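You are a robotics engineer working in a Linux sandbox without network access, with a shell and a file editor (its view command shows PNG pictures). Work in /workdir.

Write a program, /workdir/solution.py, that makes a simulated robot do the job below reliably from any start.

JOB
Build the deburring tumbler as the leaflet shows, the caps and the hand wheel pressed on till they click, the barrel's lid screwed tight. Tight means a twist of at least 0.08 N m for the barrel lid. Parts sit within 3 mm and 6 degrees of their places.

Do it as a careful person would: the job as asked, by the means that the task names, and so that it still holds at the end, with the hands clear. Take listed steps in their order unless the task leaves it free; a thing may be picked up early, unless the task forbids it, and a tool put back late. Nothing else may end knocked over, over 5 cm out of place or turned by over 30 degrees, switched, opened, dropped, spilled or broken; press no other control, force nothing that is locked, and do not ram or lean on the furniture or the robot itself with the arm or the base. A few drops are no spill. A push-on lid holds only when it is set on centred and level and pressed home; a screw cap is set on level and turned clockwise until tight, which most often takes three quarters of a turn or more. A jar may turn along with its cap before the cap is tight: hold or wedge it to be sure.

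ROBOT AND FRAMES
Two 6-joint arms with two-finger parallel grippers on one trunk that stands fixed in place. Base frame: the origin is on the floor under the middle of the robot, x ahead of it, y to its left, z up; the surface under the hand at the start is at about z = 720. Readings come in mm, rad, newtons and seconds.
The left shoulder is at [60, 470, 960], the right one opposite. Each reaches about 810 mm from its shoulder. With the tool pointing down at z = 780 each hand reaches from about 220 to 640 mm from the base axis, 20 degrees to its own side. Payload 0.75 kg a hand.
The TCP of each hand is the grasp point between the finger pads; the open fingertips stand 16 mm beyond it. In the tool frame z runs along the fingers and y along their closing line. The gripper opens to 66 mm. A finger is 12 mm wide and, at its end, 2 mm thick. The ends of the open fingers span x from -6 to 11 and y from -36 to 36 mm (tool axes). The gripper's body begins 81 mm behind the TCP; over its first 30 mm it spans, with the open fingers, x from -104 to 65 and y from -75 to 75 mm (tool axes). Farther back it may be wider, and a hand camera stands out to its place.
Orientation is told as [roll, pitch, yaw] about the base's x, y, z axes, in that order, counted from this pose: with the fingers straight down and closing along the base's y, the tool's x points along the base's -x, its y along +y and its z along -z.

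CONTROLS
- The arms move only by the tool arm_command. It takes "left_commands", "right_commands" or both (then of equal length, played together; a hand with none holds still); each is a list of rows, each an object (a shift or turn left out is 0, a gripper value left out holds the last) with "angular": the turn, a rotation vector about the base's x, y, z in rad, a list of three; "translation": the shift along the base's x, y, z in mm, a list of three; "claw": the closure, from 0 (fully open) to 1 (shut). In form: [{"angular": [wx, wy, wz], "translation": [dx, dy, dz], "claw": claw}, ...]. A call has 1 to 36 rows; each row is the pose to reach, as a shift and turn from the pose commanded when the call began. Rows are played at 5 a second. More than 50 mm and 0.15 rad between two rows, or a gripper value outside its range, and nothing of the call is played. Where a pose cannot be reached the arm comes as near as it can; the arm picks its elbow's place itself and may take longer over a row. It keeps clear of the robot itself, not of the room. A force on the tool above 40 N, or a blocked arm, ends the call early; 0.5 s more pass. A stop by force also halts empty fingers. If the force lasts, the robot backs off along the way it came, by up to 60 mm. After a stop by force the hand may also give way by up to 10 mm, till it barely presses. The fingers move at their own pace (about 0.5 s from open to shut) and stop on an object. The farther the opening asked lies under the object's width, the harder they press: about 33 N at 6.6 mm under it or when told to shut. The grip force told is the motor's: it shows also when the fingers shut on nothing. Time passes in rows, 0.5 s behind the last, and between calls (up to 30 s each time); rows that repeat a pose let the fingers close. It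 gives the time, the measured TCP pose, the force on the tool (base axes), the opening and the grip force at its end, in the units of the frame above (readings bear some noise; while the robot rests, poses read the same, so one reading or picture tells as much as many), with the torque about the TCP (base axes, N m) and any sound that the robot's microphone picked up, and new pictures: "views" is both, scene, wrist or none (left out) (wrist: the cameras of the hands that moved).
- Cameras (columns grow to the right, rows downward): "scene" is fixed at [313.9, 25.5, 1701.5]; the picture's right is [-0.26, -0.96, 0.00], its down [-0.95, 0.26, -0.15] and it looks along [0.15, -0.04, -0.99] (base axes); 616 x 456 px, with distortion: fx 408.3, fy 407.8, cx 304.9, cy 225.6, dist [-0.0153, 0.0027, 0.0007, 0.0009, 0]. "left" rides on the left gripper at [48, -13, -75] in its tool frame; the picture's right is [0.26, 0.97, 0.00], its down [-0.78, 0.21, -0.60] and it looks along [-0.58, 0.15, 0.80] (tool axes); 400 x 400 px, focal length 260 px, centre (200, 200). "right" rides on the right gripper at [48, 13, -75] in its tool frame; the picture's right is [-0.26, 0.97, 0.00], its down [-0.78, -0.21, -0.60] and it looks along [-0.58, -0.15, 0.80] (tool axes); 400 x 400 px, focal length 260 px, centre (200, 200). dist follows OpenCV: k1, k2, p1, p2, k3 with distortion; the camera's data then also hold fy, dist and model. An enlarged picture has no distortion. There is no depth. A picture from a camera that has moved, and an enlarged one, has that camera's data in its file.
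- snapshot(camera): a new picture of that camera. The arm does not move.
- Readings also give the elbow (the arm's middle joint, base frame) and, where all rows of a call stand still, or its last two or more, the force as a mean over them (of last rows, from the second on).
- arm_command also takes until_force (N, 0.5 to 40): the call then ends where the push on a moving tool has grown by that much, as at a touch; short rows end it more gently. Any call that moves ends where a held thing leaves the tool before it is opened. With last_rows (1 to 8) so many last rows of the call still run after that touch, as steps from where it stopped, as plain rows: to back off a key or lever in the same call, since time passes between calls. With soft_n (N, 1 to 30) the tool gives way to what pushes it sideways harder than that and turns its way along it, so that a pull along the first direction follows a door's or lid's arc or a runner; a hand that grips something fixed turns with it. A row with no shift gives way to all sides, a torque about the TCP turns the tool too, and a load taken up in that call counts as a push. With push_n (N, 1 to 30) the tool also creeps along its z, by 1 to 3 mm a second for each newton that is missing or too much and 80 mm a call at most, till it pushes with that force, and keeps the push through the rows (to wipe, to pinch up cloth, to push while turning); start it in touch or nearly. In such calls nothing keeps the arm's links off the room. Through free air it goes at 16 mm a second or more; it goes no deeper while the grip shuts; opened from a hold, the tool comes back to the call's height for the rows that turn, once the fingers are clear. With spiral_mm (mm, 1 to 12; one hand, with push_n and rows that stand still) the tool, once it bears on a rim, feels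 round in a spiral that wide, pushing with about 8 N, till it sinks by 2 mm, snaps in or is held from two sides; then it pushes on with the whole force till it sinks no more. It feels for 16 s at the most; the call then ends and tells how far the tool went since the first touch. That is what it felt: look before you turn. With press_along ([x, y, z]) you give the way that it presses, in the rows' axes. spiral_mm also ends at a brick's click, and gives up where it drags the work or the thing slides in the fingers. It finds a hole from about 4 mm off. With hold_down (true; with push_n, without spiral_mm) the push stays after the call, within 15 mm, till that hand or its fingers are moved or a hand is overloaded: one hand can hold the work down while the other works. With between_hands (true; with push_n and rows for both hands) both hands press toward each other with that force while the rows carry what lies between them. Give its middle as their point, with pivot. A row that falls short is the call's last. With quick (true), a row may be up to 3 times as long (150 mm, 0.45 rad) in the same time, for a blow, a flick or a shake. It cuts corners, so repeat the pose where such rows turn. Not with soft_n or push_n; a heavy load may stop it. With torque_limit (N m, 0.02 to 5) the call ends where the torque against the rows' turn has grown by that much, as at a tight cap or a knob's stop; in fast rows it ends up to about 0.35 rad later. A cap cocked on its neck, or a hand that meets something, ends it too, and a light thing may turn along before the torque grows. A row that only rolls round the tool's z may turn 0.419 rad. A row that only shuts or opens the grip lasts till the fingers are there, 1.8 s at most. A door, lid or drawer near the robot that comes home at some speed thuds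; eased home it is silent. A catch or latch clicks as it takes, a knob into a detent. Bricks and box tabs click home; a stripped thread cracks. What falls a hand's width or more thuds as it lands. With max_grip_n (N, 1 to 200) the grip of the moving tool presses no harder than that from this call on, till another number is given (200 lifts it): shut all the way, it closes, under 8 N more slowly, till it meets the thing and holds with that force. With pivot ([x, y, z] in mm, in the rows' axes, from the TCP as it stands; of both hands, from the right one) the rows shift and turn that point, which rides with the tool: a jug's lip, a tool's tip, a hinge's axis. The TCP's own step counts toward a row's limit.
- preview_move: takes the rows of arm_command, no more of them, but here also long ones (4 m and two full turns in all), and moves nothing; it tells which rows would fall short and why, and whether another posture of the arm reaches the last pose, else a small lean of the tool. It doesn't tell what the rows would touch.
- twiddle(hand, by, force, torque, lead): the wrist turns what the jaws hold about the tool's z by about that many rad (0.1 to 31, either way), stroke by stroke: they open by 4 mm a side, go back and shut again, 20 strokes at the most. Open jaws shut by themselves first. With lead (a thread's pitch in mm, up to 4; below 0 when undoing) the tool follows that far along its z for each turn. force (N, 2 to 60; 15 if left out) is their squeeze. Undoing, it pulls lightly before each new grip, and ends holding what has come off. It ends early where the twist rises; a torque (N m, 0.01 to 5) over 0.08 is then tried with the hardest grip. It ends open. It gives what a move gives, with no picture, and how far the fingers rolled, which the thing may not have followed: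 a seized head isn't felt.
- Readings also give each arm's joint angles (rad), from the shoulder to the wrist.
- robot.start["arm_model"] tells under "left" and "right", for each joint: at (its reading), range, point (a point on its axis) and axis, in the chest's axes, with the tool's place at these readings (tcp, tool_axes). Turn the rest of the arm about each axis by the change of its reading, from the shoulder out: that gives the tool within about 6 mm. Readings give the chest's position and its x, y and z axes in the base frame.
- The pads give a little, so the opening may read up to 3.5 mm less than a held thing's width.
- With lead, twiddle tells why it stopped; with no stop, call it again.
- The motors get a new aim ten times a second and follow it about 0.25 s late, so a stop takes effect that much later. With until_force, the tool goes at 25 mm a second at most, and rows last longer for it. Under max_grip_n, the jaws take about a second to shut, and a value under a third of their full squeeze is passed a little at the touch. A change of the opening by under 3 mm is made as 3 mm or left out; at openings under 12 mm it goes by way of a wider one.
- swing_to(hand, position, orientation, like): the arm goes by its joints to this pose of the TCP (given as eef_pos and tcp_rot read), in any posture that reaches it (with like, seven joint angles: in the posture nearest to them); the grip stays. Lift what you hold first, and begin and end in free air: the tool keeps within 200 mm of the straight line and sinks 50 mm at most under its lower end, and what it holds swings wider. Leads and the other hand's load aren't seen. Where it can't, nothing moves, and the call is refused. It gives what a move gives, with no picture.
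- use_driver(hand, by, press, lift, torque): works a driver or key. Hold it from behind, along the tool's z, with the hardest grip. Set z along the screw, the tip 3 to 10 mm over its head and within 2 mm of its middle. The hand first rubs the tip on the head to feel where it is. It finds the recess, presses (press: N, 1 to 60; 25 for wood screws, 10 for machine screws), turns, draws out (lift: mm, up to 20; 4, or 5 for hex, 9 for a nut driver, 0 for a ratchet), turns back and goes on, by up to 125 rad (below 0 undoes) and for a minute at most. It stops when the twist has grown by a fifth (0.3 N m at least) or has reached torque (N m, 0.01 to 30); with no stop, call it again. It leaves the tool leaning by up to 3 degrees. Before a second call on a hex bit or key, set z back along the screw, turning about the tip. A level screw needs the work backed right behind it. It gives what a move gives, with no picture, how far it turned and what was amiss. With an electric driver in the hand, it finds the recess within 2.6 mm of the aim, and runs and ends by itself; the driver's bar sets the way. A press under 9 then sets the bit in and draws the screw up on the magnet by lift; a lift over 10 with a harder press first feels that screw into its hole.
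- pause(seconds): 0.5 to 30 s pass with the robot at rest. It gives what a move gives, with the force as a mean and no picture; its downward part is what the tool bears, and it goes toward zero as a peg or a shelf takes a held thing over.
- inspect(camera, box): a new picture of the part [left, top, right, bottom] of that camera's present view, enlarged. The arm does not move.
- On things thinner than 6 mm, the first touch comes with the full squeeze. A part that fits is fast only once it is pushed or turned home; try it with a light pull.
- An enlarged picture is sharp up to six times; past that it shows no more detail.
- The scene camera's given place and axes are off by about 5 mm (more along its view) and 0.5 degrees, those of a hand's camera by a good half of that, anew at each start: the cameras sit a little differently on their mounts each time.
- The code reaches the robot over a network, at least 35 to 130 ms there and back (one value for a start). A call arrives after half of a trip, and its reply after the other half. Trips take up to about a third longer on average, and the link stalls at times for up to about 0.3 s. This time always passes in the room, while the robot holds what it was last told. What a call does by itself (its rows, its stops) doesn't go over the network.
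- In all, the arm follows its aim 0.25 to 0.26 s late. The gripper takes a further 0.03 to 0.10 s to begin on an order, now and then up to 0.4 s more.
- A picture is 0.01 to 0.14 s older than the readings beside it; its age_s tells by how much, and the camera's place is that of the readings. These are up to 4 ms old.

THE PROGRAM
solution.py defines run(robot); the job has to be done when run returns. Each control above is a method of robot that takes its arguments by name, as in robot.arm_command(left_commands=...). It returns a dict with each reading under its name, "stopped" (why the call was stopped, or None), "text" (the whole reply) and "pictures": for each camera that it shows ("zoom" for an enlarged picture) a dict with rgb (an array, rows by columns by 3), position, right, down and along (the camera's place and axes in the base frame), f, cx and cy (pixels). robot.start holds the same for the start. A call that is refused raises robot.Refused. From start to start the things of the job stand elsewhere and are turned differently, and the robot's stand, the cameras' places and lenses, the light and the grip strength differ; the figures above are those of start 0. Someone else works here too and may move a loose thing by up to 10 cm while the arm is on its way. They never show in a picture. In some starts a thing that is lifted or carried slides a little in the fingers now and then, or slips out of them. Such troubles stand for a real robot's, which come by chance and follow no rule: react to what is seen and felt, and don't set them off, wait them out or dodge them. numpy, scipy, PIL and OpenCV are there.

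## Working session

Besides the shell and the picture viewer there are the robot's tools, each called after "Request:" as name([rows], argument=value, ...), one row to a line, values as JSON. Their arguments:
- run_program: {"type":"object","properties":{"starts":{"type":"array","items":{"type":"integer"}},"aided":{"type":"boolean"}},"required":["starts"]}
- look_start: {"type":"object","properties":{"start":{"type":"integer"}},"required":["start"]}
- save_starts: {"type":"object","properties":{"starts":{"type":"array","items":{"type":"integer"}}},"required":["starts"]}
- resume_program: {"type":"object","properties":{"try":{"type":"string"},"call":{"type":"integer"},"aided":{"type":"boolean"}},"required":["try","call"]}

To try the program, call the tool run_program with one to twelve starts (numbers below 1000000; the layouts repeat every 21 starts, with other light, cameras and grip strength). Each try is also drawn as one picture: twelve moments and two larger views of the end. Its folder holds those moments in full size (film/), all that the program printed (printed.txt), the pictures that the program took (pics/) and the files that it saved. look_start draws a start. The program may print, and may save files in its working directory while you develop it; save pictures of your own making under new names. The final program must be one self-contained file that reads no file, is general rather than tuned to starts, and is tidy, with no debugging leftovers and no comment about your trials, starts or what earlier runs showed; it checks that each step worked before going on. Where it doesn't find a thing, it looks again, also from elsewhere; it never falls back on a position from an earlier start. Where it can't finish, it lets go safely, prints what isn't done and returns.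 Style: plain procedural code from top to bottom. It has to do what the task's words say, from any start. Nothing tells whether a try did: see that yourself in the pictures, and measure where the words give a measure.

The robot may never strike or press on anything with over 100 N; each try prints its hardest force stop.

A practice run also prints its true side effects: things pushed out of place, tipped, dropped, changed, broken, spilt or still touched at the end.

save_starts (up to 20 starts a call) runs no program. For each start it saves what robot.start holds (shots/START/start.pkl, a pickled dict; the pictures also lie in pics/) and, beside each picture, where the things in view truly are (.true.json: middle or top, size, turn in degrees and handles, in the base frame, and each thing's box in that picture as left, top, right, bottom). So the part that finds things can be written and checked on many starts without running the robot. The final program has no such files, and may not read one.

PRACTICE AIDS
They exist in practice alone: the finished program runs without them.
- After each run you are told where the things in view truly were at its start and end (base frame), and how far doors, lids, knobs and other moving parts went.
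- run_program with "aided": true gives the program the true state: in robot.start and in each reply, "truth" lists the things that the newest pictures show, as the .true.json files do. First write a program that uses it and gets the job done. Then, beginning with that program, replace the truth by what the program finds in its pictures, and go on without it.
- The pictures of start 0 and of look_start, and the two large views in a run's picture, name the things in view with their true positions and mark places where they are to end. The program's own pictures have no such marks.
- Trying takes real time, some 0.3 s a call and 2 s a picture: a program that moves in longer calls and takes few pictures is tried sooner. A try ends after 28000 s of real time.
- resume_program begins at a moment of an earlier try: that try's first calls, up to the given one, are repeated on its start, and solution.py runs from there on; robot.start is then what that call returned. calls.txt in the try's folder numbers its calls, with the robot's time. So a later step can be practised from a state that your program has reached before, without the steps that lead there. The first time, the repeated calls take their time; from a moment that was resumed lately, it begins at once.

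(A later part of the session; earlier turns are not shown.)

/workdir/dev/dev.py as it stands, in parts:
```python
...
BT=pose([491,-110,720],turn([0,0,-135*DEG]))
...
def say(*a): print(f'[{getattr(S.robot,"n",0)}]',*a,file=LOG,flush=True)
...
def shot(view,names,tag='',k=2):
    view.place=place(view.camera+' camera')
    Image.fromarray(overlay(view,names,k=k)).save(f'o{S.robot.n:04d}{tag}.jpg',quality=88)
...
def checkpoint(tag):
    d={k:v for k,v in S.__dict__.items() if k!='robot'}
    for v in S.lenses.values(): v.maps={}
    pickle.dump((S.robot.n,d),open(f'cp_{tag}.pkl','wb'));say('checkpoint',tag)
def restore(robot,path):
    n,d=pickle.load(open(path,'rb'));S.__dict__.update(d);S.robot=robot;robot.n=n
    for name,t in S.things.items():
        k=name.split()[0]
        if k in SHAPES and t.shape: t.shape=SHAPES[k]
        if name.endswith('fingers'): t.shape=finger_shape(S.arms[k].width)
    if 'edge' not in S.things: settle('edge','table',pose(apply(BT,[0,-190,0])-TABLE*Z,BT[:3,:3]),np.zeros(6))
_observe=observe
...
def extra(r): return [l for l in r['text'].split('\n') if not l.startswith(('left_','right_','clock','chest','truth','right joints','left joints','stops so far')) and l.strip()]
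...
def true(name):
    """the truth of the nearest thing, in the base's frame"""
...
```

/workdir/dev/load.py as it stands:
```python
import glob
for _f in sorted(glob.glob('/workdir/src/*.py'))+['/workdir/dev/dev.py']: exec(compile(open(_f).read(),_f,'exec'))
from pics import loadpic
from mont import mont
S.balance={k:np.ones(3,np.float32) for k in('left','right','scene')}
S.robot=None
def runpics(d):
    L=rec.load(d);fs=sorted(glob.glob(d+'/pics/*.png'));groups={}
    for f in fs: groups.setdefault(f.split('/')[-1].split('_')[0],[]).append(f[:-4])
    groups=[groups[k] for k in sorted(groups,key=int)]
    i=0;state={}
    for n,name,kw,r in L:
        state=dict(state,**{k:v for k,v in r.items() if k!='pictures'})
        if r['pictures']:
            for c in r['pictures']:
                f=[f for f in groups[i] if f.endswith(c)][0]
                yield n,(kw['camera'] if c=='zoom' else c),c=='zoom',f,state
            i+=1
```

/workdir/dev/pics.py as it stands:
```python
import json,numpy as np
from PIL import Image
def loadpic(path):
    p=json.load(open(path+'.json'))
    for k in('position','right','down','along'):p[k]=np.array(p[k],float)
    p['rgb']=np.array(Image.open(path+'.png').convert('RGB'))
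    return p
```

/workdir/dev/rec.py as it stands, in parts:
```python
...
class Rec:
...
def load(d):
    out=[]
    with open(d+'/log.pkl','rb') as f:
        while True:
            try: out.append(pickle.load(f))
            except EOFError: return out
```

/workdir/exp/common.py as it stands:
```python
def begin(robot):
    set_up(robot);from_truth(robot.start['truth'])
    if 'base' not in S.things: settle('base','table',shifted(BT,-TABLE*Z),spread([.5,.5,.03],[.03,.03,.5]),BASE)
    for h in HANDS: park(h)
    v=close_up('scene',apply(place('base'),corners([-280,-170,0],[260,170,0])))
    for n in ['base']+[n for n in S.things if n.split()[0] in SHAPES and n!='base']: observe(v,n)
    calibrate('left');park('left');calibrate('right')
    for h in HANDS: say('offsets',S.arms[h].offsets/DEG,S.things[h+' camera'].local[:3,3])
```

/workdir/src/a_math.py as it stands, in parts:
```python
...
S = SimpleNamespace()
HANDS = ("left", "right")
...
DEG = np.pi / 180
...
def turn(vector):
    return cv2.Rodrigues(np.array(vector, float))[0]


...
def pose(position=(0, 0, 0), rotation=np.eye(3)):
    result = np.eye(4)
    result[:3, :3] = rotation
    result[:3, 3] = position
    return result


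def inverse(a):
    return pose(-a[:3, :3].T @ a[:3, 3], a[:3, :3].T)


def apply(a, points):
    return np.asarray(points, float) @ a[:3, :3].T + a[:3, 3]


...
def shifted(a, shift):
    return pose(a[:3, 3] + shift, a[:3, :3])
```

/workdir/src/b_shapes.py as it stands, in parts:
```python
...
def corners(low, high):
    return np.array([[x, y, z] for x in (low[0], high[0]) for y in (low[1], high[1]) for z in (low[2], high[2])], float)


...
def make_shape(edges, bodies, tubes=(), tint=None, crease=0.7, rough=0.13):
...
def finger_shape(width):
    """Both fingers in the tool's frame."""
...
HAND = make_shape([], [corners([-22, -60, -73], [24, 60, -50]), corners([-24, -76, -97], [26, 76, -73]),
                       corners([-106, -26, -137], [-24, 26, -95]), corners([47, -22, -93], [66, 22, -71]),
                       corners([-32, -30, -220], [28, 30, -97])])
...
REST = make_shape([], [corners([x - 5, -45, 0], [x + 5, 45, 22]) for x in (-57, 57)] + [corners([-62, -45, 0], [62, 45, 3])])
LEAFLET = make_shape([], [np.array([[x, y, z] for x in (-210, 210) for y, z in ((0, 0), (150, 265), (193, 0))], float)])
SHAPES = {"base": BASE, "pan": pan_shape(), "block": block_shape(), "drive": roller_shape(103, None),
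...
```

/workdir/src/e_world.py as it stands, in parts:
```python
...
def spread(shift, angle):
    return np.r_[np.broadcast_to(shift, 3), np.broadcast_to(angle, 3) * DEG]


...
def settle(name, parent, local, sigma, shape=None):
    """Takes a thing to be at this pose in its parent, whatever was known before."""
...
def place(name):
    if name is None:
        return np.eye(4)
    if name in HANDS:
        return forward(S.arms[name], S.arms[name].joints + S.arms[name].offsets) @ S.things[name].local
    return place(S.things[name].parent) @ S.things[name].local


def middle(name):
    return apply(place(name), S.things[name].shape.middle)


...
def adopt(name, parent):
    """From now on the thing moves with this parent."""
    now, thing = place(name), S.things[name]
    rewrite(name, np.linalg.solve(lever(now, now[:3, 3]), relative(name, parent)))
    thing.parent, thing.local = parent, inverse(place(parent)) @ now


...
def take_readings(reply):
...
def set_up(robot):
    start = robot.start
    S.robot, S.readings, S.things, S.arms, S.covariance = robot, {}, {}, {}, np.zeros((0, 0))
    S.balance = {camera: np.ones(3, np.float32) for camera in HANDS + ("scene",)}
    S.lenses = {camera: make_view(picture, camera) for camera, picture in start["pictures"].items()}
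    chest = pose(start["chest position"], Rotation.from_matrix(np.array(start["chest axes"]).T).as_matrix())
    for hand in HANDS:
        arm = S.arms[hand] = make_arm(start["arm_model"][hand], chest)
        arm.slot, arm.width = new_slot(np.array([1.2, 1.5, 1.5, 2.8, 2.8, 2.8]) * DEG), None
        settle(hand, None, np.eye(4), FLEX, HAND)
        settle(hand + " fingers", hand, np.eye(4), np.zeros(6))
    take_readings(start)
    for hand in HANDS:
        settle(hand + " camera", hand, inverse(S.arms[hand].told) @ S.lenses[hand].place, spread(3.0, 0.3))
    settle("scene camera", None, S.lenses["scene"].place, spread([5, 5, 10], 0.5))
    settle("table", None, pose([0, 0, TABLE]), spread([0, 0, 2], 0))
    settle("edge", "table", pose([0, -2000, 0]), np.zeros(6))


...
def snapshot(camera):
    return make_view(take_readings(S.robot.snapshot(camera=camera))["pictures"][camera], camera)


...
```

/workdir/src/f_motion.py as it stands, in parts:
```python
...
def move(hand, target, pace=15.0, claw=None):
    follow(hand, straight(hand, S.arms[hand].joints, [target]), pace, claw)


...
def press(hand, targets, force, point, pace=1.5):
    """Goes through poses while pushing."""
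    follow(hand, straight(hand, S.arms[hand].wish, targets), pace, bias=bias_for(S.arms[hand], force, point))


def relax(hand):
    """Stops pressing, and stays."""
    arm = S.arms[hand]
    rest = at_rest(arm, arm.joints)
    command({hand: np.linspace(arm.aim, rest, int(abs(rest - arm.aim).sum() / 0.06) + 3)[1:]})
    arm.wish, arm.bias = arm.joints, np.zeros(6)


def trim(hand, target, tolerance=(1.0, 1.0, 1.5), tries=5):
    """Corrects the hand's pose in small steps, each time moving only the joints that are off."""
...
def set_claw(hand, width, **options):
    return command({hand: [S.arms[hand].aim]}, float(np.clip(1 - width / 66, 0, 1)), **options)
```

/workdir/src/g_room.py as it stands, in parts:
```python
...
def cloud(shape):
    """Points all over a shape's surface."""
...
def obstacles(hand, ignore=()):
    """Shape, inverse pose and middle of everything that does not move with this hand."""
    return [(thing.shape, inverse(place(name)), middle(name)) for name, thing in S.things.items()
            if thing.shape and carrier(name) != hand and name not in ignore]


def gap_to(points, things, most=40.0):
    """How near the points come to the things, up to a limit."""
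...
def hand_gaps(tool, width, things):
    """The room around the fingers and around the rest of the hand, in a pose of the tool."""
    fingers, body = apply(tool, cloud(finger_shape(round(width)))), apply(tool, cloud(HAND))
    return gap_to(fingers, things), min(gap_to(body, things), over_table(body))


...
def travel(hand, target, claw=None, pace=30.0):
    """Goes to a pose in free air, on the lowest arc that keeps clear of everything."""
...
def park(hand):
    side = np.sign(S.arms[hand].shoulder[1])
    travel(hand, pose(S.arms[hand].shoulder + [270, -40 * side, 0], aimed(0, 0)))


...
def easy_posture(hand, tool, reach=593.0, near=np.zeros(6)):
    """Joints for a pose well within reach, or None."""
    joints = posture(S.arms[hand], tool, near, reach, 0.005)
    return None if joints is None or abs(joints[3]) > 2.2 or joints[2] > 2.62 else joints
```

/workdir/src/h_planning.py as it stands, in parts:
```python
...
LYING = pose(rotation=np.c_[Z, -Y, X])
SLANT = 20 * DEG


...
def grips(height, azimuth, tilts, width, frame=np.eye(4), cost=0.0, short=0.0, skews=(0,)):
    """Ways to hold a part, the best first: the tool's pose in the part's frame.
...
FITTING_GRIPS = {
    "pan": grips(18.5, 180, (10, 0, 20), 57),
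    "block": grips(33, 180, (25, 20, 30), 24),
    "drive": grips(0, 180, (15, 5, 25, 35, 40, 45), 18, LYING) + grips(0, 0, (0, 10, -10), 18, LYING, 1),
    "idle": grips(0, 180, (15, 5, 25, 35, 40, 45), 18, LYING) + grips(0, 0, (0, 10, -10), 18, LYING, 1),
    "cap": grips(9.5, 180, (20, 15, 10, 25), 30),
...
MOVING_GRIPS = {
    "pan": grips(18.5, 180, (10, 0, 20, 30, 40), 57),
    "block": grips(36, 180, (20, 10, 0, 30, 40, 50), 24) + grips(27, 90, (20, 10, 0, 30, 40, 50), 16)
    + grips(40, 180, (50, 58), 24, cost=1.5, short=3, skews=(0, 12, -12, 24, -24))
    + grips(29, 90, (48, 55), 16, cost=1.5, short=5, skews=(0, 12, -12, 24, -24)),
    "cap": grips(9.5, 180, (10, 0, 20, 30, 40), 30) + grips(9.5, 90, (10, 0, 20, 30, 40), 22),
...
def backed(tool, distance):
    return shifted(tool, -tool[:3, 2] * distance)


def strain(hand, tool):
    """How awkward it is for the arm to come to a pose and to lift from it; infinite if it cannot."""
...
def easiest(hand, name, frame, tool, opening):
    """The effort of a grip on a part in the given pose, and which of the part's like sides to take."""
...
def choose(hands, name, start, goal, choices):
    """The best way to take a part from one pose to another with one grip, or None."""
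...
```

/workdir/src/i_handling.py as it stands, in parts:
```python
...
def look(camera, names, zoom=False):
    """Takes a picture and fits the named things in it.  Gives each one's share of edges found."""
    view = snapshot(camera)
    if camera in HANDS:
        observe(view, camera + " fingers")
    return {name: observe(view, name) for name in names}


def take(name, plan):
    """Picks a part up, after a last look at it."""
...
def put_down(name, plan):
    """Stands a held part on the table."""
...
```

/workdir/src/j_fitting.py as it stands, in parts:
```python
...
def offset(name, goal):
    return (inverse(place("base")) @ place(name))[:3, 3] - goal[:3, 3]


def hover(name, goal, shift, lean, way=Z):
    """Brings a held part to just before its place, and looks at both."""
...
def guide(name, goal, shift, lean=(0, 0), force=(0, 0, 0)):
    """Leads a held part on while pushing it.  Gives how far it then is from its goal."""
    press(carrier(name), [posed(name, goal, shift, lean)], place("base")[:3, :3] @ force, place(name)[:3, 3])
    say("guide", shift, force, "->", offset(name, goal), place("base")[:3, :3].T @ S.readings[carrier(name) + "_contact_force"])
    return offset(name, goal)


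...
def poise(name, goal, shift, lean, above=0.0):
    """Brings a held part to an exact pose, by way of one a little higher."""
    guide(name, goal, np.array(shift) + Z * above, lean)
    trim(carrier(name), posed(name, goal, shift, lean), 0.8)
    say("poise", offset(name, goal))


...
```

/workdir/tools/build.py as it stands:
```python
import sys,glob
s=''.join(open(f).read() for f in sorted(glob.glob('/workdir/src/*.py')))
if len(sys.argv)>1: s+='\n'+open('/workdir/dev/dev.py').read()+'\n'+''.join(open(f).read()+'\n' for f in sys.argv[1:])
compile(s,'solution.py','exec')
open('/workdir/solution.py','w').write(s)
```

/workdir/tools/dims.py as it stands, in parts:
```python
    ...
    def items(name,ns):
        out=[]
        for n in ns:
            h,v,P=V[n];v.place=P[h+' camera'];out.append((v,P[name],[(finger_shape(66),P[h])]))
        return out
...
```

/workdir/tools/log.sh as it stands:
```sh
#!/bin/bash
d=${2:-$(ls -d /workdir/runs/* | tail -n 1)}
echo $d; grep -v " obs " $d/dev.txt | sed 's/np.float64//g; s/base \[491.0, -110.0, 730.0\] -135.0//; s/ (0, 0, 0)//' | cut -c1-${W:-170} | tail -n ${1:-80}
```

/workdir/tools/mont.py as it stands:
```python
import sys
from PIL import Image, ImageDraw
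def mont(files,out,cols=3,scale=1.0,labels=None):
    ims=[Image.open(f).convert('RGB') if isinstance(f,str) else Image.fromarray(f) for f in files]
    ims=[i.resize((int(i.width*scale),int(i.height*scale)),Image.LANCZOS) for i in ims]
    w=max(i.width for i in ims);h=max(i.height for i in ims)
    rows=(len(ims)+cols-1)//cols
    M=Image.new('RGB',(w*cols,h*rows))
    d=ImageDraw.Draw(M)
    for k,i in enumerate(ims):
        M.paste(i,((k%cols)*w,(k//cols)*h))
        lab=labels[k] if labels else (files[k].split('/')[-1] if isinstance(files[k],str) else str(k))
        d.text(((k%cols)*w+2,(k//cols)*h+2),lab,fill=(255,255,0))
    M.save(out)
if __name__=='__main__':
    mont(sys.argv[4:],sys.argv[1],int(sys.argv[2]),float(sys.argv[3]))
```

```bash
cd /workdir; W=170 tools/log.sh 40
```

```text
/workdir/runs/026_start5
[7] 0 0 100  237(6.0) 237(6.0) 202(4.0) 195(8.0) 188(6.0) 181(9.0) 181(4.0)
[14] 0 0 230  237(6.0) 237(6.0) 202(4.0) 195(8.0) 188(6.0) 181(9.0) 181(4.0)
[21] 0 60 100  244(5.0) 244(5.0) 237(5.0) 230(9.0) 223(7.0) 216(4.0) 202(8.0)
[28] 0 60 230  244(5.0) 244(5.0) 237(5.0) 230(9.0) 223(7.0) 216(4.0) 202(8.0)
[35] 25 20 100  265(4.0) 265(4.0) 265(4.0) 258(5.0) 216(10.0) 202(5.0) 181(10.0)
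[42] 25 20 230  265(4.0) 265(4.0) 265(5.0) 258(5.0) 216(10.0) 202(5.0) 181(10.0)
[49] 25 60 100  265*(4.0) 265(4.0) 258(6.0) 244(8.0) 237(3.0) 216(8.0) 202(7.0)
[56] 25 60 230  265(4.0) 265(4.0) 258(6.0) 244(8.0) 237(3.0) 216(8.0) 202(7.0)
[63] 50 50 100  420*(9.0) 419*(8.0) 417*(4.0) 415*(21.0) 415*(15.0) 415*(10.0) ok
[70] 50 50 230  445*(10.0) 444*(5.0) 432*(24.0) 432*(20.0) 432*(15.0) 433*(10.0) 434*(7.0)
[77] 78 50 100  349(5.0) 342(5.0) 328(5.0) 321(10.0) 321(4.0) 293(4.0) 463*(18.0)
[84] 78 50 230  335(8.0) 328(4.0) 321(9.0) 321(9.0) 314(3.0) 293(4.0) 488*(7.0)
```

```bash
cd /workdir; cat > tools/t4.py <<'EOF'
exec(open('/workdir/dev/load.py').read())
L=rec.load('runs/024_start5')
print([t['centre'] for t in L[0][3]['truth'] if 'cap' in t['name']])
for n,name,kw,r in L[260:270]+L[292:302]:
    print(n,name,r.get('right_eef_pos'),r.get('right_tcp_rot'),r.get('right_grip_width'),extra(r) if name!='snapshot' else '')
pts=cloud(HAND);fp=cloud(finger_shape(66))
for a,b in pickle.load(open('runs/026_start5/bound.pkl','rb'))[::2]:
    P=apply(b,np.vstack([pts,fp]));print([round(P[P[:,2]<top][:,0].min()) if (P[:,2]<top).any() else None for top in (820,830,840,850)],b[:3,3].round(),end=' ; ')
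EOF
python3 tools/t4.py
```

```text
[[244.0, -158.0, 726.0], [282.0, -89.0, 726.0], [326.0, -209.0, 726.0], [346.0, -128.0, 726.0]]
260 snapshot None None None 
261 arm_command [252.1, -143.5, 780.8] [-0.084, -0.468, -2.585] 65.9 []
262 snapshot None None None 
263 arm_command [252.0, -143.3, 780.4] [-0.084, -0.47, -2.587] 44.0 []
264 arm_command [248.9, -145.4, 771.2] [-0.082, -0.465, -2.587] 44.0 []
265 arm_command [239.8, -152.5, 746.1] [-0.075, -0.457, -2.594] 44.0 []
266 snapshot None None None 
267 arm_command [238.4, -153.2, 745.8] [-0.075, -0.463, -2.594] 29.1 []
268 arm_command [237.1, -154.5, 774.6] [-0.081, -0.464, -2.588] 29.1 []
269 snapshot None None None 
292 snapshot None None None 
293 arm_command [279.9, -107.5, 779.8] [0.068, -0.34, 0.824] 65.9 []
294 snapshot None None None 
295 arm_command [279.2, -108.1, 779.1] [0.063, -0.34, 0.834] 44.0 []
296 arm_command [283.0, -101.3, 769.3] [0.066, -0.342, 0.815] 44.0 []
297 arm_command [288.8, -94.6, 743.3] [0.065, -0.339, 0.81] 44.0 []
298 snapshot None None None 
299 arm_command [289.9, -94.1, 743.3] [0.059, -0.34, 0.815] 29.1 []
300 arm_command [289.0, -94.6, 772.0] [0.064, -0.339, 0.812] 29.1 []
301 snapshot None None None 
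[178, 178, 178, 178] [ 244. -100.  725.] ; [177, 177, 143, 143] [ 209. -100.  765.] ; [178, 172, 168, 165] [ 195. -100.  805.] ; [None, 179, 175, 172] [ 188. -100.  845.] ; [178, 178, 178, 178] [ 244. -230.  745.] ; [175, 172, 170, 170] [ 202. -230.  785.] ; [175, 172, 171, 165] [ 188. -230.  825.] ; [172, 172, 172, 172] [ 251. -100.  725.] ; [180, 180, 165, 165] [ 244. -100.  765.] ; [183, 179, 173, 171] [ 230. -100.  805.] ; [None, 175, 173, 166] [ 209. -100.  845.] ; [172, 172, 172, 172] [ 251. -230.  745.] ; [180, 178, 173, 173] [ 237. -230.  785.] ; [187, 180, 176, 172] [ 223. -230.  825.] ; [172, 172, 172, 172] [ 272. -100.  725.] ; [180, 172, 172, 172] [ 272. -100.  765.] ; [180, 168, 164, 131] [ 223. -100.  805.] ; [None, 175, 164, 155] [ 188. -100.  845.] ; [172, 172, 172, 172] [ 272. -230.  745.] ; [206, 173, 173, 165] [ 265. -230.  785.] ; [185, 176, 166, 154] [ 209. -230.  825.] ; [179, 174, 174, 174] [ 272. -100.  745.] ; [186, 176, 176, 158] [ 251. -100.  785.] ; [183, 175, 167, 160] [ 223. -100.  825.] ; [174, 174, 174, 174] [ 272. -230.  725.] ; [190, 172, 172, 167] [ 265. -230.  765.] ; [188, 181, 179, 169] [ 244. -230.  805.] ; [None, 180, 169, 161] [ 209. -230.  845.] ; [184, 184, 184, 184] [349.   0. 745.] ; [163, 163, 163, 163] [328.   0. 785.] ; [177, 177, 152, 135] [300.   0. 825.] ; [170, 170, 170, 170] [ 335. -130.  745.] ; [163, 163, 163, 163] [ 328. -130.  785.] ; [177, 177, 152, 135] [ 300. -130.  825.] ; 
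```

```bash
cd /workdir; python3 - <<'EOF'
p='src/b_shapes.py';s=open(p).read()
s=s.replace('LEAFLET = ','TRUNK = make_shape([], [corners([-150, -560, -400], [177, 560, -130])])\nLEAFLET = ')
open(p,'w').write(s)
p='src/e_world.py';s=open(p).read()
s=s.replace('''    settle("scene camera"''','''    settle("trunk", None, chest, np.zeros(6), TRUNK)
    settle("scene camera"''')
open(p,'w').write(s)
p='dev/dev.py';s=open(p).read()
s=s.replace('''    if 'edge' not in S.things''','''    if 'trunk' not in S.things: settle('trunk',None,pose([0,0,960]),np.zeros(6),TRUNK)
    if 'edge' not in S.things''')
open(p,'w').write(s)
p='src/j_fitting.py';s=open(p).read()
s+='''

def roll_pose(roll):
    """The right hand at the barrel, rolled about the barrel's axis."""
    return place("base") @ pose([10, 0, AXIS], turn(X * roll * DEG)) @ grips(0, 180, (18,), 56, short=0)[0].tool \\
        @ pose([0, 0, -1.5])


def set_lid(name, goal):
    """Brings the lid over the neck."""
    way = goal[:3, 0]
    hover(name, goal, np.array([-18, 0, 0]) + way, (0, 0), way)
    look("left", ["barrel", name])
    poise(name, goal, [-17, 0, 0], (0, 0))
    spy()
    for x in (-12, -8, -3, 3):
        guide(name, goal, [x, 0, 0])
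        spy()
    guide(name, goal, [3, 0, 0], force=[3, 0, 0])
    spy()
'''
open(p,'w').write(s)
p='src/h_planning.py';s=open(p).read()
s=s.replace('SLANT = 20 * DEG','SLANT = 20 * DEG\nAXIS = 77.8')
open(p,'w').write(s)
EOF
cat > exp/e11.py <<'EOF'
def spy():
    v=snapshot('left');shot(v,['lid','barrel'],'s')
    t=S.readings['truth']
    say('   spy',[(x['name'],apply(inverse(BT),x['centre']).round(1).tolist(),x['yaw'],x['tilt'],{k:v for k,v in x.items() if k not in('name','centre','size','yaw','tilt','foot_top_z','box')}) for x in t if 'barrel' in x['name']])
def run(robot):
    robot=rec.Rec(robot);restore(robot,'/workdir/runs/024_start5/cp_barrel.pkl');take_readings(robot.start)
    for h in HANDS: S.arms[h].in_step=False
    look('scene',[]);say([(x['name'],apply(inverse(BT),x['centre']).round(1).tolist(),x['tilt']) for x in S.readings['truth']])
    n='lid';stage=place('base')@pose([40,-140,0])
    plan=choose(HANDS,n,place(n),stage,MOVING_GRIPS[n]);say(plan.hand,plan.grip.tilt,plan.effort)
    take(n,plan);put_down(n,plan);park('right')
    goal=pose([43-86,0,AXIS],turn(X*45*DEG)@turn(-Y*np.pi/2))
    plan=choose(['left'],n,place(n),place('base')@goal,FITTING_GRIPS[n]);say(plan.hand,plan.grip.tilt,plan.effort)
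    take(n,plan)
    checkpoint('lid')
    set_lid(n,goal)
    checkpoint('on')
EOF
cat > tools/t2.py <<'EOF'
exec(open('/workdir/dev/load.py').read())
restore(SimpleNamespace(),'/workdir/runs/024_start5/cp_barrel.pkl')
n='lid';stage=place('base')@pose([40,-140,0])
plan=choose(HANDS,n,place(n),stage,MOVING_GRIPS[n]);print(plan.hand,plan.grip.tilt,plan.effort)
goal=pose([43-86,0,AXIS],turn(X*45*DEG)@turn(-Y*np.pi/2))
for g in FITTING_GRIPS[n]:
    t=place('base')@goal@g.tool
    print(easiest('left',n,stage,g.approach,g.opening)[0],strain('left',t),hand_gaps(t,33,obstacles('left',[n])),hand_gaps(t,38,obstacles('left',[n])))
for r in (-30,-20,0,20,30):
    t=roll_pose(r);print(r,easy_posture('right',t),hand_gaps(t,64,obstacles('right',['barrel'])))
EOF
python3 tools/t2.py; python3 tools/build.py exp/common.py exp/e11.py
```

```text
right 10 0.7838212060469796
1.0284369298238674 1.3041024945018012 (0.12279858952774703, 34.62455612451339) (0.09736799441930089, 34.62455612451339)
0.7590896059094546 1.9673687734827279 (-0.12227607734149615, 28.233045507912948) (-0.1477066724499423, 28.233045507912948)
1.6721011515642406 1.1074370642784186 (-0.6451184090717561, 34.623429681747325) (-0.40793194565685553, 34.623429681747325)
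-30 [ 0.48  0.79  1.33  0.72  0.98 -0.62] (0.971758687226199, 40.0)
-20 [ 0.54  0.74  1.38  0.54  0.86 -0.51] (6.625950463294009, 40.0)
0 [ 0.68  0.68  1.44  0.05  0.71 -0.14] (17.668997338265818, 40.0)
20 [ 0.82  0.69  1.46 -0.52  0.74  0.32] (6.846762689357247, 40.0)
30 [ 0.89  0.73  1.45 -0.76  0.82  0.51] (1.1529367932826986, 40.0)
```

```bash
cd /workdir; sed -i "s/plan=choose(\['left'\],n,place(n),place('base')@goal,/plan=choose(['left'],n,place(n),place('base')@shifted(goal,[-10,0,4]),/" exp/e11.py; python3 tools/build.py exp/common.py exp/e11.py
```

```text
(no output)
```

Request:
resume_program(try="024_start5", call=483, aided=true)

```text
start 5: the program ran to its end; ended at 748 s after 47 calls; force stops 0; side effects: barrel lid is still touched; picture: runs/027_start5/film.png
truly, at the start (base frame, mm): chip pan middle [426.0, 12.0, 730.0], turned -134.0 degrees; bearing block middle [562.0, 150.0, 743.0], turned -115.0 degrees; bearing block middle [519.0, 102.0, 743.0], turned -143.0 degrees; bearing block middle [601.0, 116.0, 743.0], turned -137.0 degrees; bearing block middle [541.0, 60.0, 743.0], turned -129.0 degrees; drive roller middle [587.0, -166.0, 740.0], turned 137.0 degrees; idle roller middle [631.0, -192.0, 740.0], turned 137.0 degrees; tumbler barrel middle [658.0, 15.0, 769.0], turned 77.0 degrees; bearing cap middle [244.0, -158.0, 726.0], turned -144.0 degrees; bearing cap middle [282.0, -89.0, 726.0], turned -124.0 degrees; bearing cap middle [326.0, -209.0, 726.0], turned -115.0 degrees; bearing cap middle [346.0, -128.0, 726.0], turned -148.0 degrees; hand wheel middle [499.0, -274.0, 729.0], turned 75.0 degrees; barrel lid middle [349.0, -287.0, 727.0], turned 76.0 degrees; tumbler base middle [491.0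, -110.0, 730.0], turned -135.0 degrees; roller rest middle [612.0, -174.0, 731.0], turned -133.0 degrees
truly, at the end (base frame, mm): chip pan middle [490.0, -110.0, 740.0], turned -135.0 degrees; bearing block middle [557.0, -74.0, 753.0], turned -135.0 degrees; bearing block middle [527.0, -44.0, 753.0], turned -135.0 degrees; bearing block middle [424.0, -147.0, 754.0], turned -135.0 degrees; bearing block middle [454.0, -177.0, 754.0], turned -135.0 degrees; drive roller middle [465.0, -105.0, 769.0], turned 134.0 degrees; idle roller middle [503.0, -128.0, 768.0], turned 138.0 degrees; tumbler barrel middle [491.0, -110.0, 799.0], turned -41.0 degrees; bearing cap middle [557.0, -74.0, 773.0], turned 45.0 degrees; bearing cap middle [527.0, -44.0, 773.0], turned -135.0 degrees; bearing cap middle [452.0, -179.0, 774.0], turned -135.0 degrees; bearing cap middle [422.0, -148.0, 774.0], turned -135.0 degrees; hand wheel middle [402.0, -168.0, 769.0], turned 135.0 degrees; barrel lid middle [531.0, -71.0, 799.0], turned 136.0 degrees; tumbler base middle [491.0, -110.0, 730.0], turned -135.0 degrees; roller rest middle [613.0, -176.0, 731.0], turned -133.0 degrees
```

```bash
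cd /workdir; W=700 tools/log.sh 40 | head -n 2;W=220 tools/log.sh 40 | tail -n +3; cat $(ls -d runs/* | tail -n 1)/printed.txt | tail
```

```text
/workdir/runs/027_start5
[484] [('chip pan', [0.7, -0.7, 20.0], 0), ('bearing block', [-72.8, 20.5, 33.0], 0), ('bearing block', [-72.1, -21.2, 33.0], 0), ('bearing block', [72.1, -21.2, 33.0], 0), ('bearing block', [71.4, 20.5, 33.0], 0), ('drive roller', [9.9, -21.2, 47.0], 90), ('idle roller', [0.0, 21.2, 47.0], 90), ('tumbler barrel', [-8.5, 0.0, 79.0], 88), ('bearing cap', [-72.8, 20.5, 53.0], 0), ('bearing cap', [-72.1, -21.2, 53.0], 0), ('bearing cap', [71.4, 20.5, 53.0], 0), ('bearing cap', [72.1, -21.2, 53.0], 0), ('hand wheel', [99.7, -21.9, 47.0], 90), ('barrel lid', [225.6, 24.7, 7.0], 0), ('leaflet', [29.0, 301.9, 133.0], 0), ('tumbler base', [0.0, 0.0, 10.0], 0)]
[484] right 10 0.7838212060469796
[503] left 70 3.4183638569485453
[513] checkpoint lid
[516] held True
[517] hover [-18.43  -1.9    0.17]
[519] guide [-17.   0.   0.] -> [-17.62   0.04  -0.44] [  0.59 -14.78   3.79]
[519] poise [-17.62   0.04  -0.44]
[520]    spy [('tumbler barrel', [-8.5, 0.0, 79.0], -32.0, 88, {}), ('barrel lid', [-69.3, 0.0, 76.0], 136.0, 90, {})]
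[521] guide [-12, 0, 0] -> [-15.44   0.22  -1.35] [-2.06 18.68 -3.59]
[522]    spy [('tumbler barrel', [-8.5, 0.0, 79.0], -32.0, 88, {}), ('barrel lid', [-67.9, 0.0, 76.0], 136.0, 90, {})]
[523] guide [-8, 0, 0] -> [-11.29   0.38  -0.92] [-1.87 12.95 -6.89]
[524]    spy [('tumbler barrel', [-7.1, -1.4, 79.0], -36.0, 89, {}), ('barrel lid', [-63.6, 0.0, 76.0], 136.0, 90, {})]
[525] guide [-3, 0, 0] -> [-8.53  0.67  0.25] [-2.57 14.93 -6.49]
[526]    spy [('tumbler barrel', [-4.9, -0.7, 78.0], -41.0, 90, {}), ('barrel lid', [-60.8, 0.0, 78.0], 136.0, 90, {})]
[527] guide [3, 0, 0] -> [-8.18  1.17  0.93] [-2.84 19.03 -5.79]
[528]    spy [('tumbler barrel', [-3.5, -0.7, 78.0], -40.0, 89, {}), ('barrel lid', [-60.1, 0.7, 78.0], 136.0, 90, {})]
[529] guide [3, 0, 0] [3, 0, 0] -> [-4.29  1.1   1.81] [-5.2   9.92 -4.39]
[530]    spy [('tumbler barrel', [0.0, 0.0, 79.0], -42.0, 90, {}), ('barrel lid', [-55.9, 0.7, 79.0], 136.0, 90, {})]
[530] checkpoint on
```

```bash
cd /workdir/runs/027_start5; grep " obs " dev.txt | tail -n 9 | cut -c1-170; python3 ../../tools/mont.py ../../v/m.jpg 3 0.65 o0516.jpg o0520s.jpg o0522s.jpg o0524s.jpg o0526s.jpg o0530s.jpg
```

```text
[494]   obs right 259 lid 0.95 [ 0.55  0.3  -0.28  0.3  -0.49  0.  ] sd [0.61 0.43 1.65 0.97 1.43 0.45]
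[502]   obs right 259 lid 0.8 [ 0.57  0.06  0.47  0.01 -0.02 -0.  ] sd [1.69 1.69 0.71 0.26 0.26 2.51]
[506]   obs left 259 lid 0.99 [ 0.66  2.15  1.25 -0.09 -0.05  0.04] sd [2.37 2.34 0.89 0.27 0.28 3.92]
[510]   obs left 259 lid 0.6 [-0.29  0.16  0.08  0.    0.01  0.01] sd [0.95 1.12 0.53 0.26 0.27 3.92]
[513]   obs left 259 lid 0.77 [-0.13  0.23  0.01  0.28  0.15 -0.  ] sd [0.59 0.91 1.62 1.45 0.95 0.45]
[516]   obs left 259 base 0.52 [ 0.81 -1.05  0.12 -0.13 -0.08  0.01] sd [1.   0.91 0.88 0.27 0.28 0.28]
[516]   obs left 259 lid 0.84 [ 0.04 -0.09 -0.08 -0.13  0.13 -0.12] sd [0.86 0.7  1.03 1.16 1.14 1.5 ]
[518]   obs left 259 barrel 0.89 [-0.25 -0.12 -0.55  0.29 -0.45  0.04] sd [0.84 0.77 1.23 1.37 1.4  0.48]
[518]   obs left 259 lid 0.82 [-0.04 -0.02  0.02 -0.11  0.11 -0.1 ] sd [0.6  0.33 0.72 0.94 0.94 1.12]
```

View /workdir/v/m.jpg

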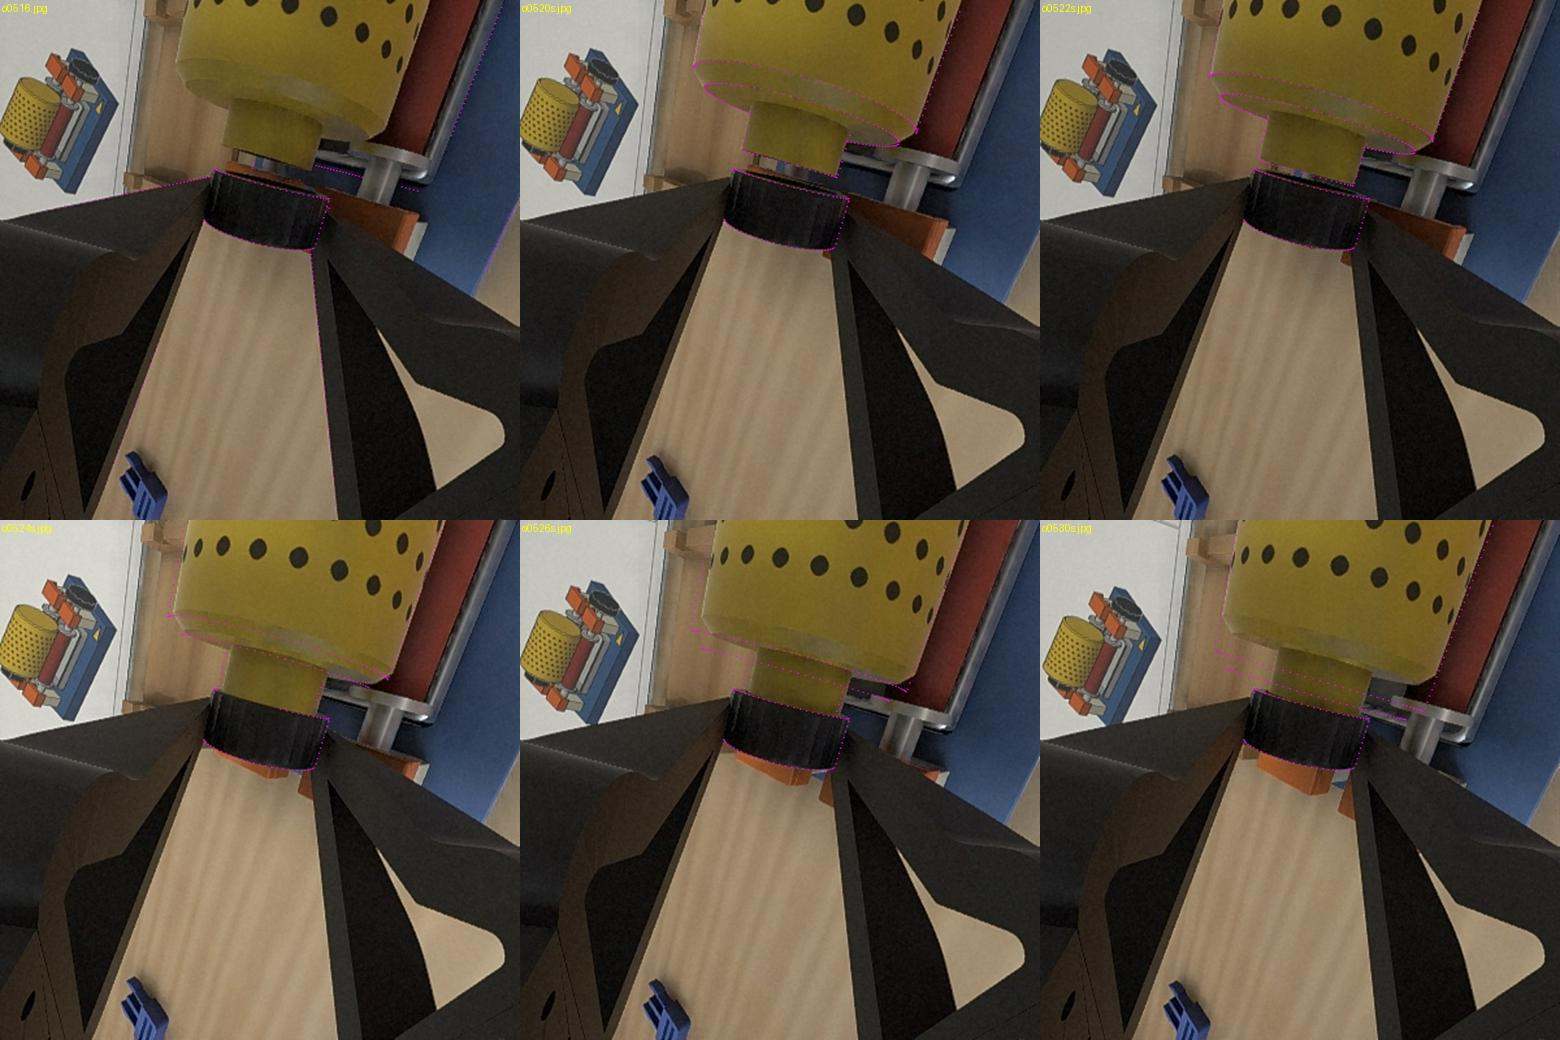

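```bash
cd /workdir; sed -n '1,2p;$p' runs/027_start5/calls.txt | cut -c1-150; python3 - <<'EOF'
p='src/j_fitting.py';s=open(p).read()
s=s[:s.index('def set_lid')]
s+='''def seat_barrel():
    """The right hand takes hold of the barrel on the rollers, and moves it to their middle."""
    travel("right", backed(roll_pose(0), 45), claw=0.0)
    look("right", ["base", "barrel"])
    move("right", roll_pose(0), 8)
    trim("right", roll_pose(0), 0.7)
    set_claw("right", 0, max_grip_n=200)
    adopt("barrel", "right")
    miss = offset("barrel", BARREL)
    say("seat", miss)
    press("right", [shifted(roll_pose(0), place("base")[:3, :3] @ [-miss[0], 0, -1])], -2 * Z, place("right")[:3, 3])
    relax("right")
    set_claw("right", 64)
    settle("barrel", "base", shifted(BARREL, X * offset("barrel", BARREL)[0]), spread([0.3, 0.3, 1], 0.3))
    look("right", ["barrel"])
    say("seat", offset("barrel", BARREL), true("barrel"))


def set_lid(name, goal):
    """Brings the lid over the neck."""
    way = goal[:3, 0]
    hover(name, goal, np.array([-18, 0, 0]) + way, (0, 0), way)
    look("left", ["barrel", name])
    goal = shifted(goal, offset("barrel", BARREL))
    poise(name, goal, [-15, 0, 0], (0, 0))
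    spy()
    for x in (-10, -6):
        guide(name, goal, [x, 0, 0])
        spy()
    for a in np.arange(12) * np.pi / 3:
        r = 1.5 + a / 5
        if guide(name, goal, [-6, r * np.cos(a), r * np.sin(a)], force=[2, 0, 0])[0] > -8:
            break
    spy()
    guide(name, goal, [0, 0, 0], force=[3, 0, 0])
    spy()
'''
open(p,'w').write(s)
p='src/h_planning.py';s=open(p).read()
s=s.replace('AXIS = 77.8','AXIS = 77.8\nBARREL = pose([43.3, 0, AXIS], turn(-Y * np.pi / 2))')
open(p,'w').write(s)
EOF
cat > exp/e12.py <<'EOF'
def spy():
    v=snapshot('left');shot(v,['lid','barrel'],'s')
    t=S.readings['truth']
    say('   spy',[(x['name'],apply(inverse(BT),x['centre']).round(1).tolist(),x['yaw'],x['tilt'],{k:v for k,v in x.items() if k not in('name','centre','size','yaw','tilt','foot_top_z','box')}) for x in t if 'barrel' in x['name']])
def run(robot):
    robot=rec.Rec(robot);restore(robot,'/workdir/runs/027_start5/cp_lid.pkl');take_readings(robot.start)
    goal=pose([43.3-86,0,AXIS],turn(X*45*DEG)@turn(-Y*np.pi/2))
    seat_barrel()
    set_claw('right',0);relax('right')
    set_lid('lid',goal)
    checkpoint('on')
EOF
python3 tools/build.py exp/common.py exp/e12.py
```

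```text
1 0.8 s swing_to
2 4.6 s arm_command
530 748.1 s snapshot
```

Request:
resume_program(try="027_start5", call=513, aided=true)

```text
start 5: the program crashed; ended at 744 s after 11 calls; force stops 0; side effects: barrel is still touched; barrel lid is still touched; picture: runs/028_start5/film.png
truly, at the start (base frame, mm): chip pan middle [426.0, 12.0, 730.0], turned -134.0 degrees; bearing block middle [562.0, 150.0, 743.0], turned -115.0 degrees; bearing block middle [519.0, 102.0, 743.0], turned -143.0 degrees; bearing block middle [601.0, 116.0, 743.0], turned -137.0 degrees; bearing block middle [541.0, 60.0, 743.0], turned -129.0 degrees; drive roller middle [587.0, -166.0, 740.0], turned 137.0 degrees; idle roller middle [631.0, -192.0, 740.0], turned 137.0 degrees; tumbler barrel middle [658.0, 15.0, 769.0], turned 77.0 degrees; bearing cap middle [244.0, -158.0, 726.0], turned -144.0 degrees; bearing cap middle [282.0, -89.0, 726.0], turned -124.0 degrees; bearing cap middle [326.0, -209.0, 726.0], turned -115.0 degrees; bearing cap middle [346.0, -128.0, 726.0], turned -148.0 degrees; hand wheel middle [499.0, -274.0, 729.0], turned 75.0 degrees; barrel lid middle [349.0, -287.0, 727.0], turned 76.0 degrees; tumbler base middle [491.0, -110.0, 730.0], turned -135.0 degrees; roller rest middle [612.0, -174.0, 731.0], turned -133.0 degrees
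truly, at the end (base frame, mm): chip pan middle [490.0, -110.0, 740.0], turned -135.0 degrees; bearing block middle [557.0, -74.0, 753.0], turned -135.0 degrees; bearing block middle [527.0, -44.0, 753.0], turned -135.0 degrees; bearing block middle [425.0, -146.0, 753.0], turned -135.0 degrees; bearing block middle [455.0, -176.0, 753.0], turned -135.0 degrees; drive roller middle [469.0, -102.0, 767.0], turned 135.0 degrees; idle roller middle [506.0, -125.0, 767.0], turned 135.0 degrees; tumbler barrel middle [496.0, -104.0, 798.0], turned -41.0 degrees; bearing cap middle [557.0, -74.0, 773.0], turned 45.0 degrees; bearing cap middle [527.0, -44.0, 773.0], turned -135.0 degrees; bearing cap middle [455.0, -176.0, 773.0], turned -135.0 degrees; bearing cap middle [425.0, -146.0, 773.0], turned -135.0 degrees; hand wheel middle [405.0, -165.0, 767.0], turned 135.0 degrees; barrel lid middle [368.0, -35.0, 758.0], turned 98.0 degrees; tumbler base middle [491.0, -110.0, 730.0], turned -135.0 degrees; roller rest middle [613.0, -176.0, 731.0], turned -133.0 degrees
Traceback (most recent call last):
  File "solution.py", line 1578, in run
    set_lid('lid',goal)
    ~~~~~~~^^^^^^^^^^^^
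  File "solution.py", line 1454, in set_lid
    hover(name, goal, np.array([-18, 0, 0]) + way, (0, 0), way)
    ~~~~~^^^^^^^^^^^^^^^^^^^^^^^^^^^^^^^^^^^^^^^^^^^^^^^^^^^^^^
  File "solution.py", line 1270, in hover
    travel(hand, posed(name, goal, shift + way * 22, lean))
    ~~~~~~^^^^^^^^^^^^^^^^^^^^^^^^^^^^^^^^^^^^^^^^^^^^^^^^^
  File "solution.py", line 971, in travel
    raise Trouble(f"the {hand} arm has no free way to {np.round(target[:3, 3])}")
<run_path>.Trouble: the left arm has no free way to [530. -40. 820.]
```

```bash
cd /workdir; W=220 tools/log.sh 40; cat $(ls -d runs/* | tail -n 1)/printed.txt | tail
```

```text
/workdir/runs/028_start5
[518] seat [-2.58 -0.07  1.02]
[522] seat [-0.56  0.04  0.07] TRUE tumbler barrel [-7.1  0.  77. ] yaw -44.0 tilt 90 
    ~~~~~~~^^^^^^^^^^^^
  File "solution.py", line 1454, in set_lid
    hover(name, goal, np.array([-18, 0, 0]) + way, (0, 0), way)
    ~~~~~^^^^^^^^^^^^^^^^^^^^^^^^^^^^^^^^^^^^^^^^^^^^^^^^^^^^^^
  File "solution.py", line 1270, in hover
    travel(hand, posed(name, goal, shift + way * 22, lean))
    ~~~~~~^^^^^^^^^^^^^^^^^^^^^^^^^^^^^^^^^^^^^^^^^^^^^^^^^
  File "solution.py", line 971, in travel
    raise Trouble(f"the {hand} arm has no free way to {np.round(target[:3, 3])}")
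<run_path>.Trouble: the left arm has no free way to [530. -40. 820.]
```

```bash
cd /workdir; python3 - <<'EOF'
p='src/j_fitting.py';s=open(p).read()
s=s.replace('''    look("left", ["barrel", name])
    goal = shifted''','''    seat_barrel()
    set_claw("right", 0)
    relax("right")
    look("left", ["barrel", name])
    say("hands", gap_to(apply(place("left"), cloud(HAND)), obstacles("left", ["barrel"])))
    goal = shifted''').replace("np.array([-18, 0, 0]) + way","np.array([-20, 0, 0]) + way")
open(p,'w').write(s)
EOF
sed -i '/seat_barrel()/d; /set_claw(.right.,0);relax/d' exp/e12.py; python3 tools/build.py exp/common.py exp/e12.py
```

```text
(no output)
```

Request:
resume_program(try="027_start5", call=513, aided=true)

```text
start 5: the program ran to its end; ended at 778 s after 40 calls; force stops 0; side effects: barrel is still touched; barrel lid is still touched; picture: runs/029_start5/film.png
truly, at the start (base frame, mm): chip pan middle [426.0, 12.0, 730.0], turned -134.0 degrees; bearing block middle [562.0, 150.0, 743.0], turned -115.0 degrees; bearing block middle [519.0, 102.0, 743.0], turned -143.0 degrees; bearing block middle [601.0, 116.0, 743.0], turned -137.0 degrees; bearing block middle [541.0, 60.0, 743.0], turned -129.0 degrees; drive roller middle [587.0, -166.0, 740.0], turned 137.0 degrees; idle roller middle [631.0, -192.0, 740.0], turned 137.0 degrees; tumbler barrel middle [658.0, 15.0, 769.0], turned 77.0 degrees; bearing cap middle [244.0, -158.0, 726.0], turned -144.0 degrees; bearing cap middle [282.0, -89.0, 726.0], turned -124.0 degrees; bearing cap middle [326.0, -209.0, 726.0], turned -115.0 degrees; bearing cap middle [346.0, -128.0, 726.0], turned -148.0 degrees; hand wheel middle [499.0, -274.0, 729.0],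 turned 75.0 degrees; barrel lid middle [349.0, -287.0, 727.0], turned 76.0 degrees; tumbler base middle [491.0, -110.0, 730.0], turned -135.0 degrees; roller rest middle [612.0, -174.0, 731.0], turned -133.0 degrees
truly, at the end (base frame, mm): chip pan middle [490.0, -110.0, 740.0], turned -135.0 degrees; bearing block middle [558.0, -74.0, 753.0], turned -135.0 degrees; bearing block middle [527.0, -44.0, 753.0], turned -135.0 degrees; bearing block middle [425.0, -146.0, 753.0], turned -135.0 degrees; drive roller middle [469.0, -102.0, 767.0], turned 135.0 degrees; idle roller middle [507.0, -126.0, 767.0], turned 135.0 degrees; tumbler barrel middle [496.0, -106.0, 799.0], turned -39.0 degrees; bearing cap middle [558.0, -75.0, 773.0], turned 45.0 degrees; bearing cap middle [527.0, -44.0, 773.0], turned -135.0 degrees; bearing cap middle [456.0, -176.0, 773.0], turned -135.0 degrees; bearing cap middle [425.0, -146.0, 773.0], turned -135.0 degrees; hand wheel middle [405.0, -165.0, 767.0], turned 135.0 degrees; barrel lid middle [530.0, -70.0, 799.0], turned 137.0 degrees; tumbler base middle [491.0, -110.0, 730.0], turned -135.0 degrees; roller rest middle [613.0, -176.0, 731.0], turned -133.0 degrees; buckle prong middle [741.0, 127.0, 727.0], turned -147.0 degrees
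```

```bash
cd /workdir; W=220 tools/log.sh 40; cat $(ls -d runs/* | tail -n 1)/printed.txt | tail
```

```text
/workdir/runs/029_start5
[516] held True
[517] hover [-20.71  -0.98  -0.07]
[524] seat [-2.7   0.01  0.96]
[528] seat [-1.55 -0.06  0.02] TRUE tumbler barrel [-7.8 -0.7 78. ] yaw -38.0 tilt 89 
[531] hands 18.71753760340175
[532] guide [-15.   0.   0.] -> [-15.67   0.79  -0.48] [-0.91  2.05  0.7 ]
[534] poise [-15.26   0.41  -0.08]
[535]    spy [('tumbler barrel', [-8.5, -1.4, 79.0], -37.0, 89, {}), ('barrel lid', [-69.3, 0.0, 78.0], 136.0, 90, {})]
[536] guide [-10, 0, 0] -> [-10.44   0.66   0.45] [-2.06 18.96 -6.88]
[537]    spy [('tumbler barrel', [-8.5, -1.4, 79.0], -37.0, 89, {}), ('barrel lid', [-64.3, 0.7, 78.0], 136.0, 90, {})]
[538] guide [-6, 0, 0] -> [-10.55   0.35   0.25] [-2.77 19.11 -6.69]
[539]    spy [('tumbler barrel', [-8.5, -1.4, 79.0], -37.0, 89, {}), ('barrel lid', [-65.1, 0.0, 78.0], 136.0, 90, {})]
[540] guide [-6, (1.5), (0.0)] [2, 0, 0] -> [-10.28   1.66   0.57] [ -1.89 -16.26   3.68]
[541] guide [-6, (0.85471975511966), (1.4804180421000797)] [2, 0, 0] -> [-10.16   0.98   0.05] [-4.11 18.9  -8.89]
[542] guide [-6, (-0.9594395102393191), (1.6617979785235015)] [2, 0, 0] -> [-10.07  -0.59   0.4 ] [-4.32 20.67 -6.18]
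[543] guide [-6, (-2.1283185307179586), (2.6064384762097456e-16)] [2, 0, 0] -> [-9.92 -1.81  0.42] [-3.54 19.89 -5.98]
[544] guide [-6, (-1.1688790204786401), (-2.024557851370344)] [2, 0, 0] -> [-9.81 -0.5  -0.98] [ -2.1  -14.92   3.89]
[545] guide [-6, (1.2735987755982991), (-2.2059377877937667)] [2, 0, 0] -> [-9.62  1.14 -1.27] [ -2.89 -18.38   5.38]
[546] guide [-6, (2.7566370614359172), (-6.751813507396923e-16)] [2, 0, 0] -> [-9.57  1.56 -1.26] [ -2.25 -17.04   4.78]
[547] guide [-6, (1.4830382858376199), (2.5686976606406096)] [2, 0, 0] -> [-9.42  0.73 -0.25] [-5.09 20.74 -6.79]
[548] guide [-6, (-1.5877580409572756), (2.7500775970640334)] [2, 0, 0] -> [-9.43 -1.67  1.  ] [-4.88 20.39 -6.29]
[549] guide [-6, (-3.384955592153876), (1.2436125093561533e-15)] [2, 0, 0] -> [-9.53 -3.21  1.6 ] [-3.05 19.95 -5.68]
[550] guide [-6, (-1.7971975511965972), (-3.1128374699108763)] [2, 0, 0] -> [-2.75 -0.78  2.08] [ -0.47 -14.15   6.19]
[551]    spy [('tumbler barrel', [-7.1, 0.0, 78.0], -38.0, 89, {}), ('barrel lid', [-56.6, -1.4, 79.0], 137.0, 89, {})]
[552] guide [0, 0, 0] [3, 0, 0] -> [-2.48  0.12  2.32] [ -3.17 -17.67   5.88]
[553]    spy [('tumbler barrel', [-6.4, 0.7, 79.0], -39.0, 89, {}), ('barrel lid', [-55.9, -0.7, 79.0], 137.0, 89, {})]
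[553] checkpoint on
```

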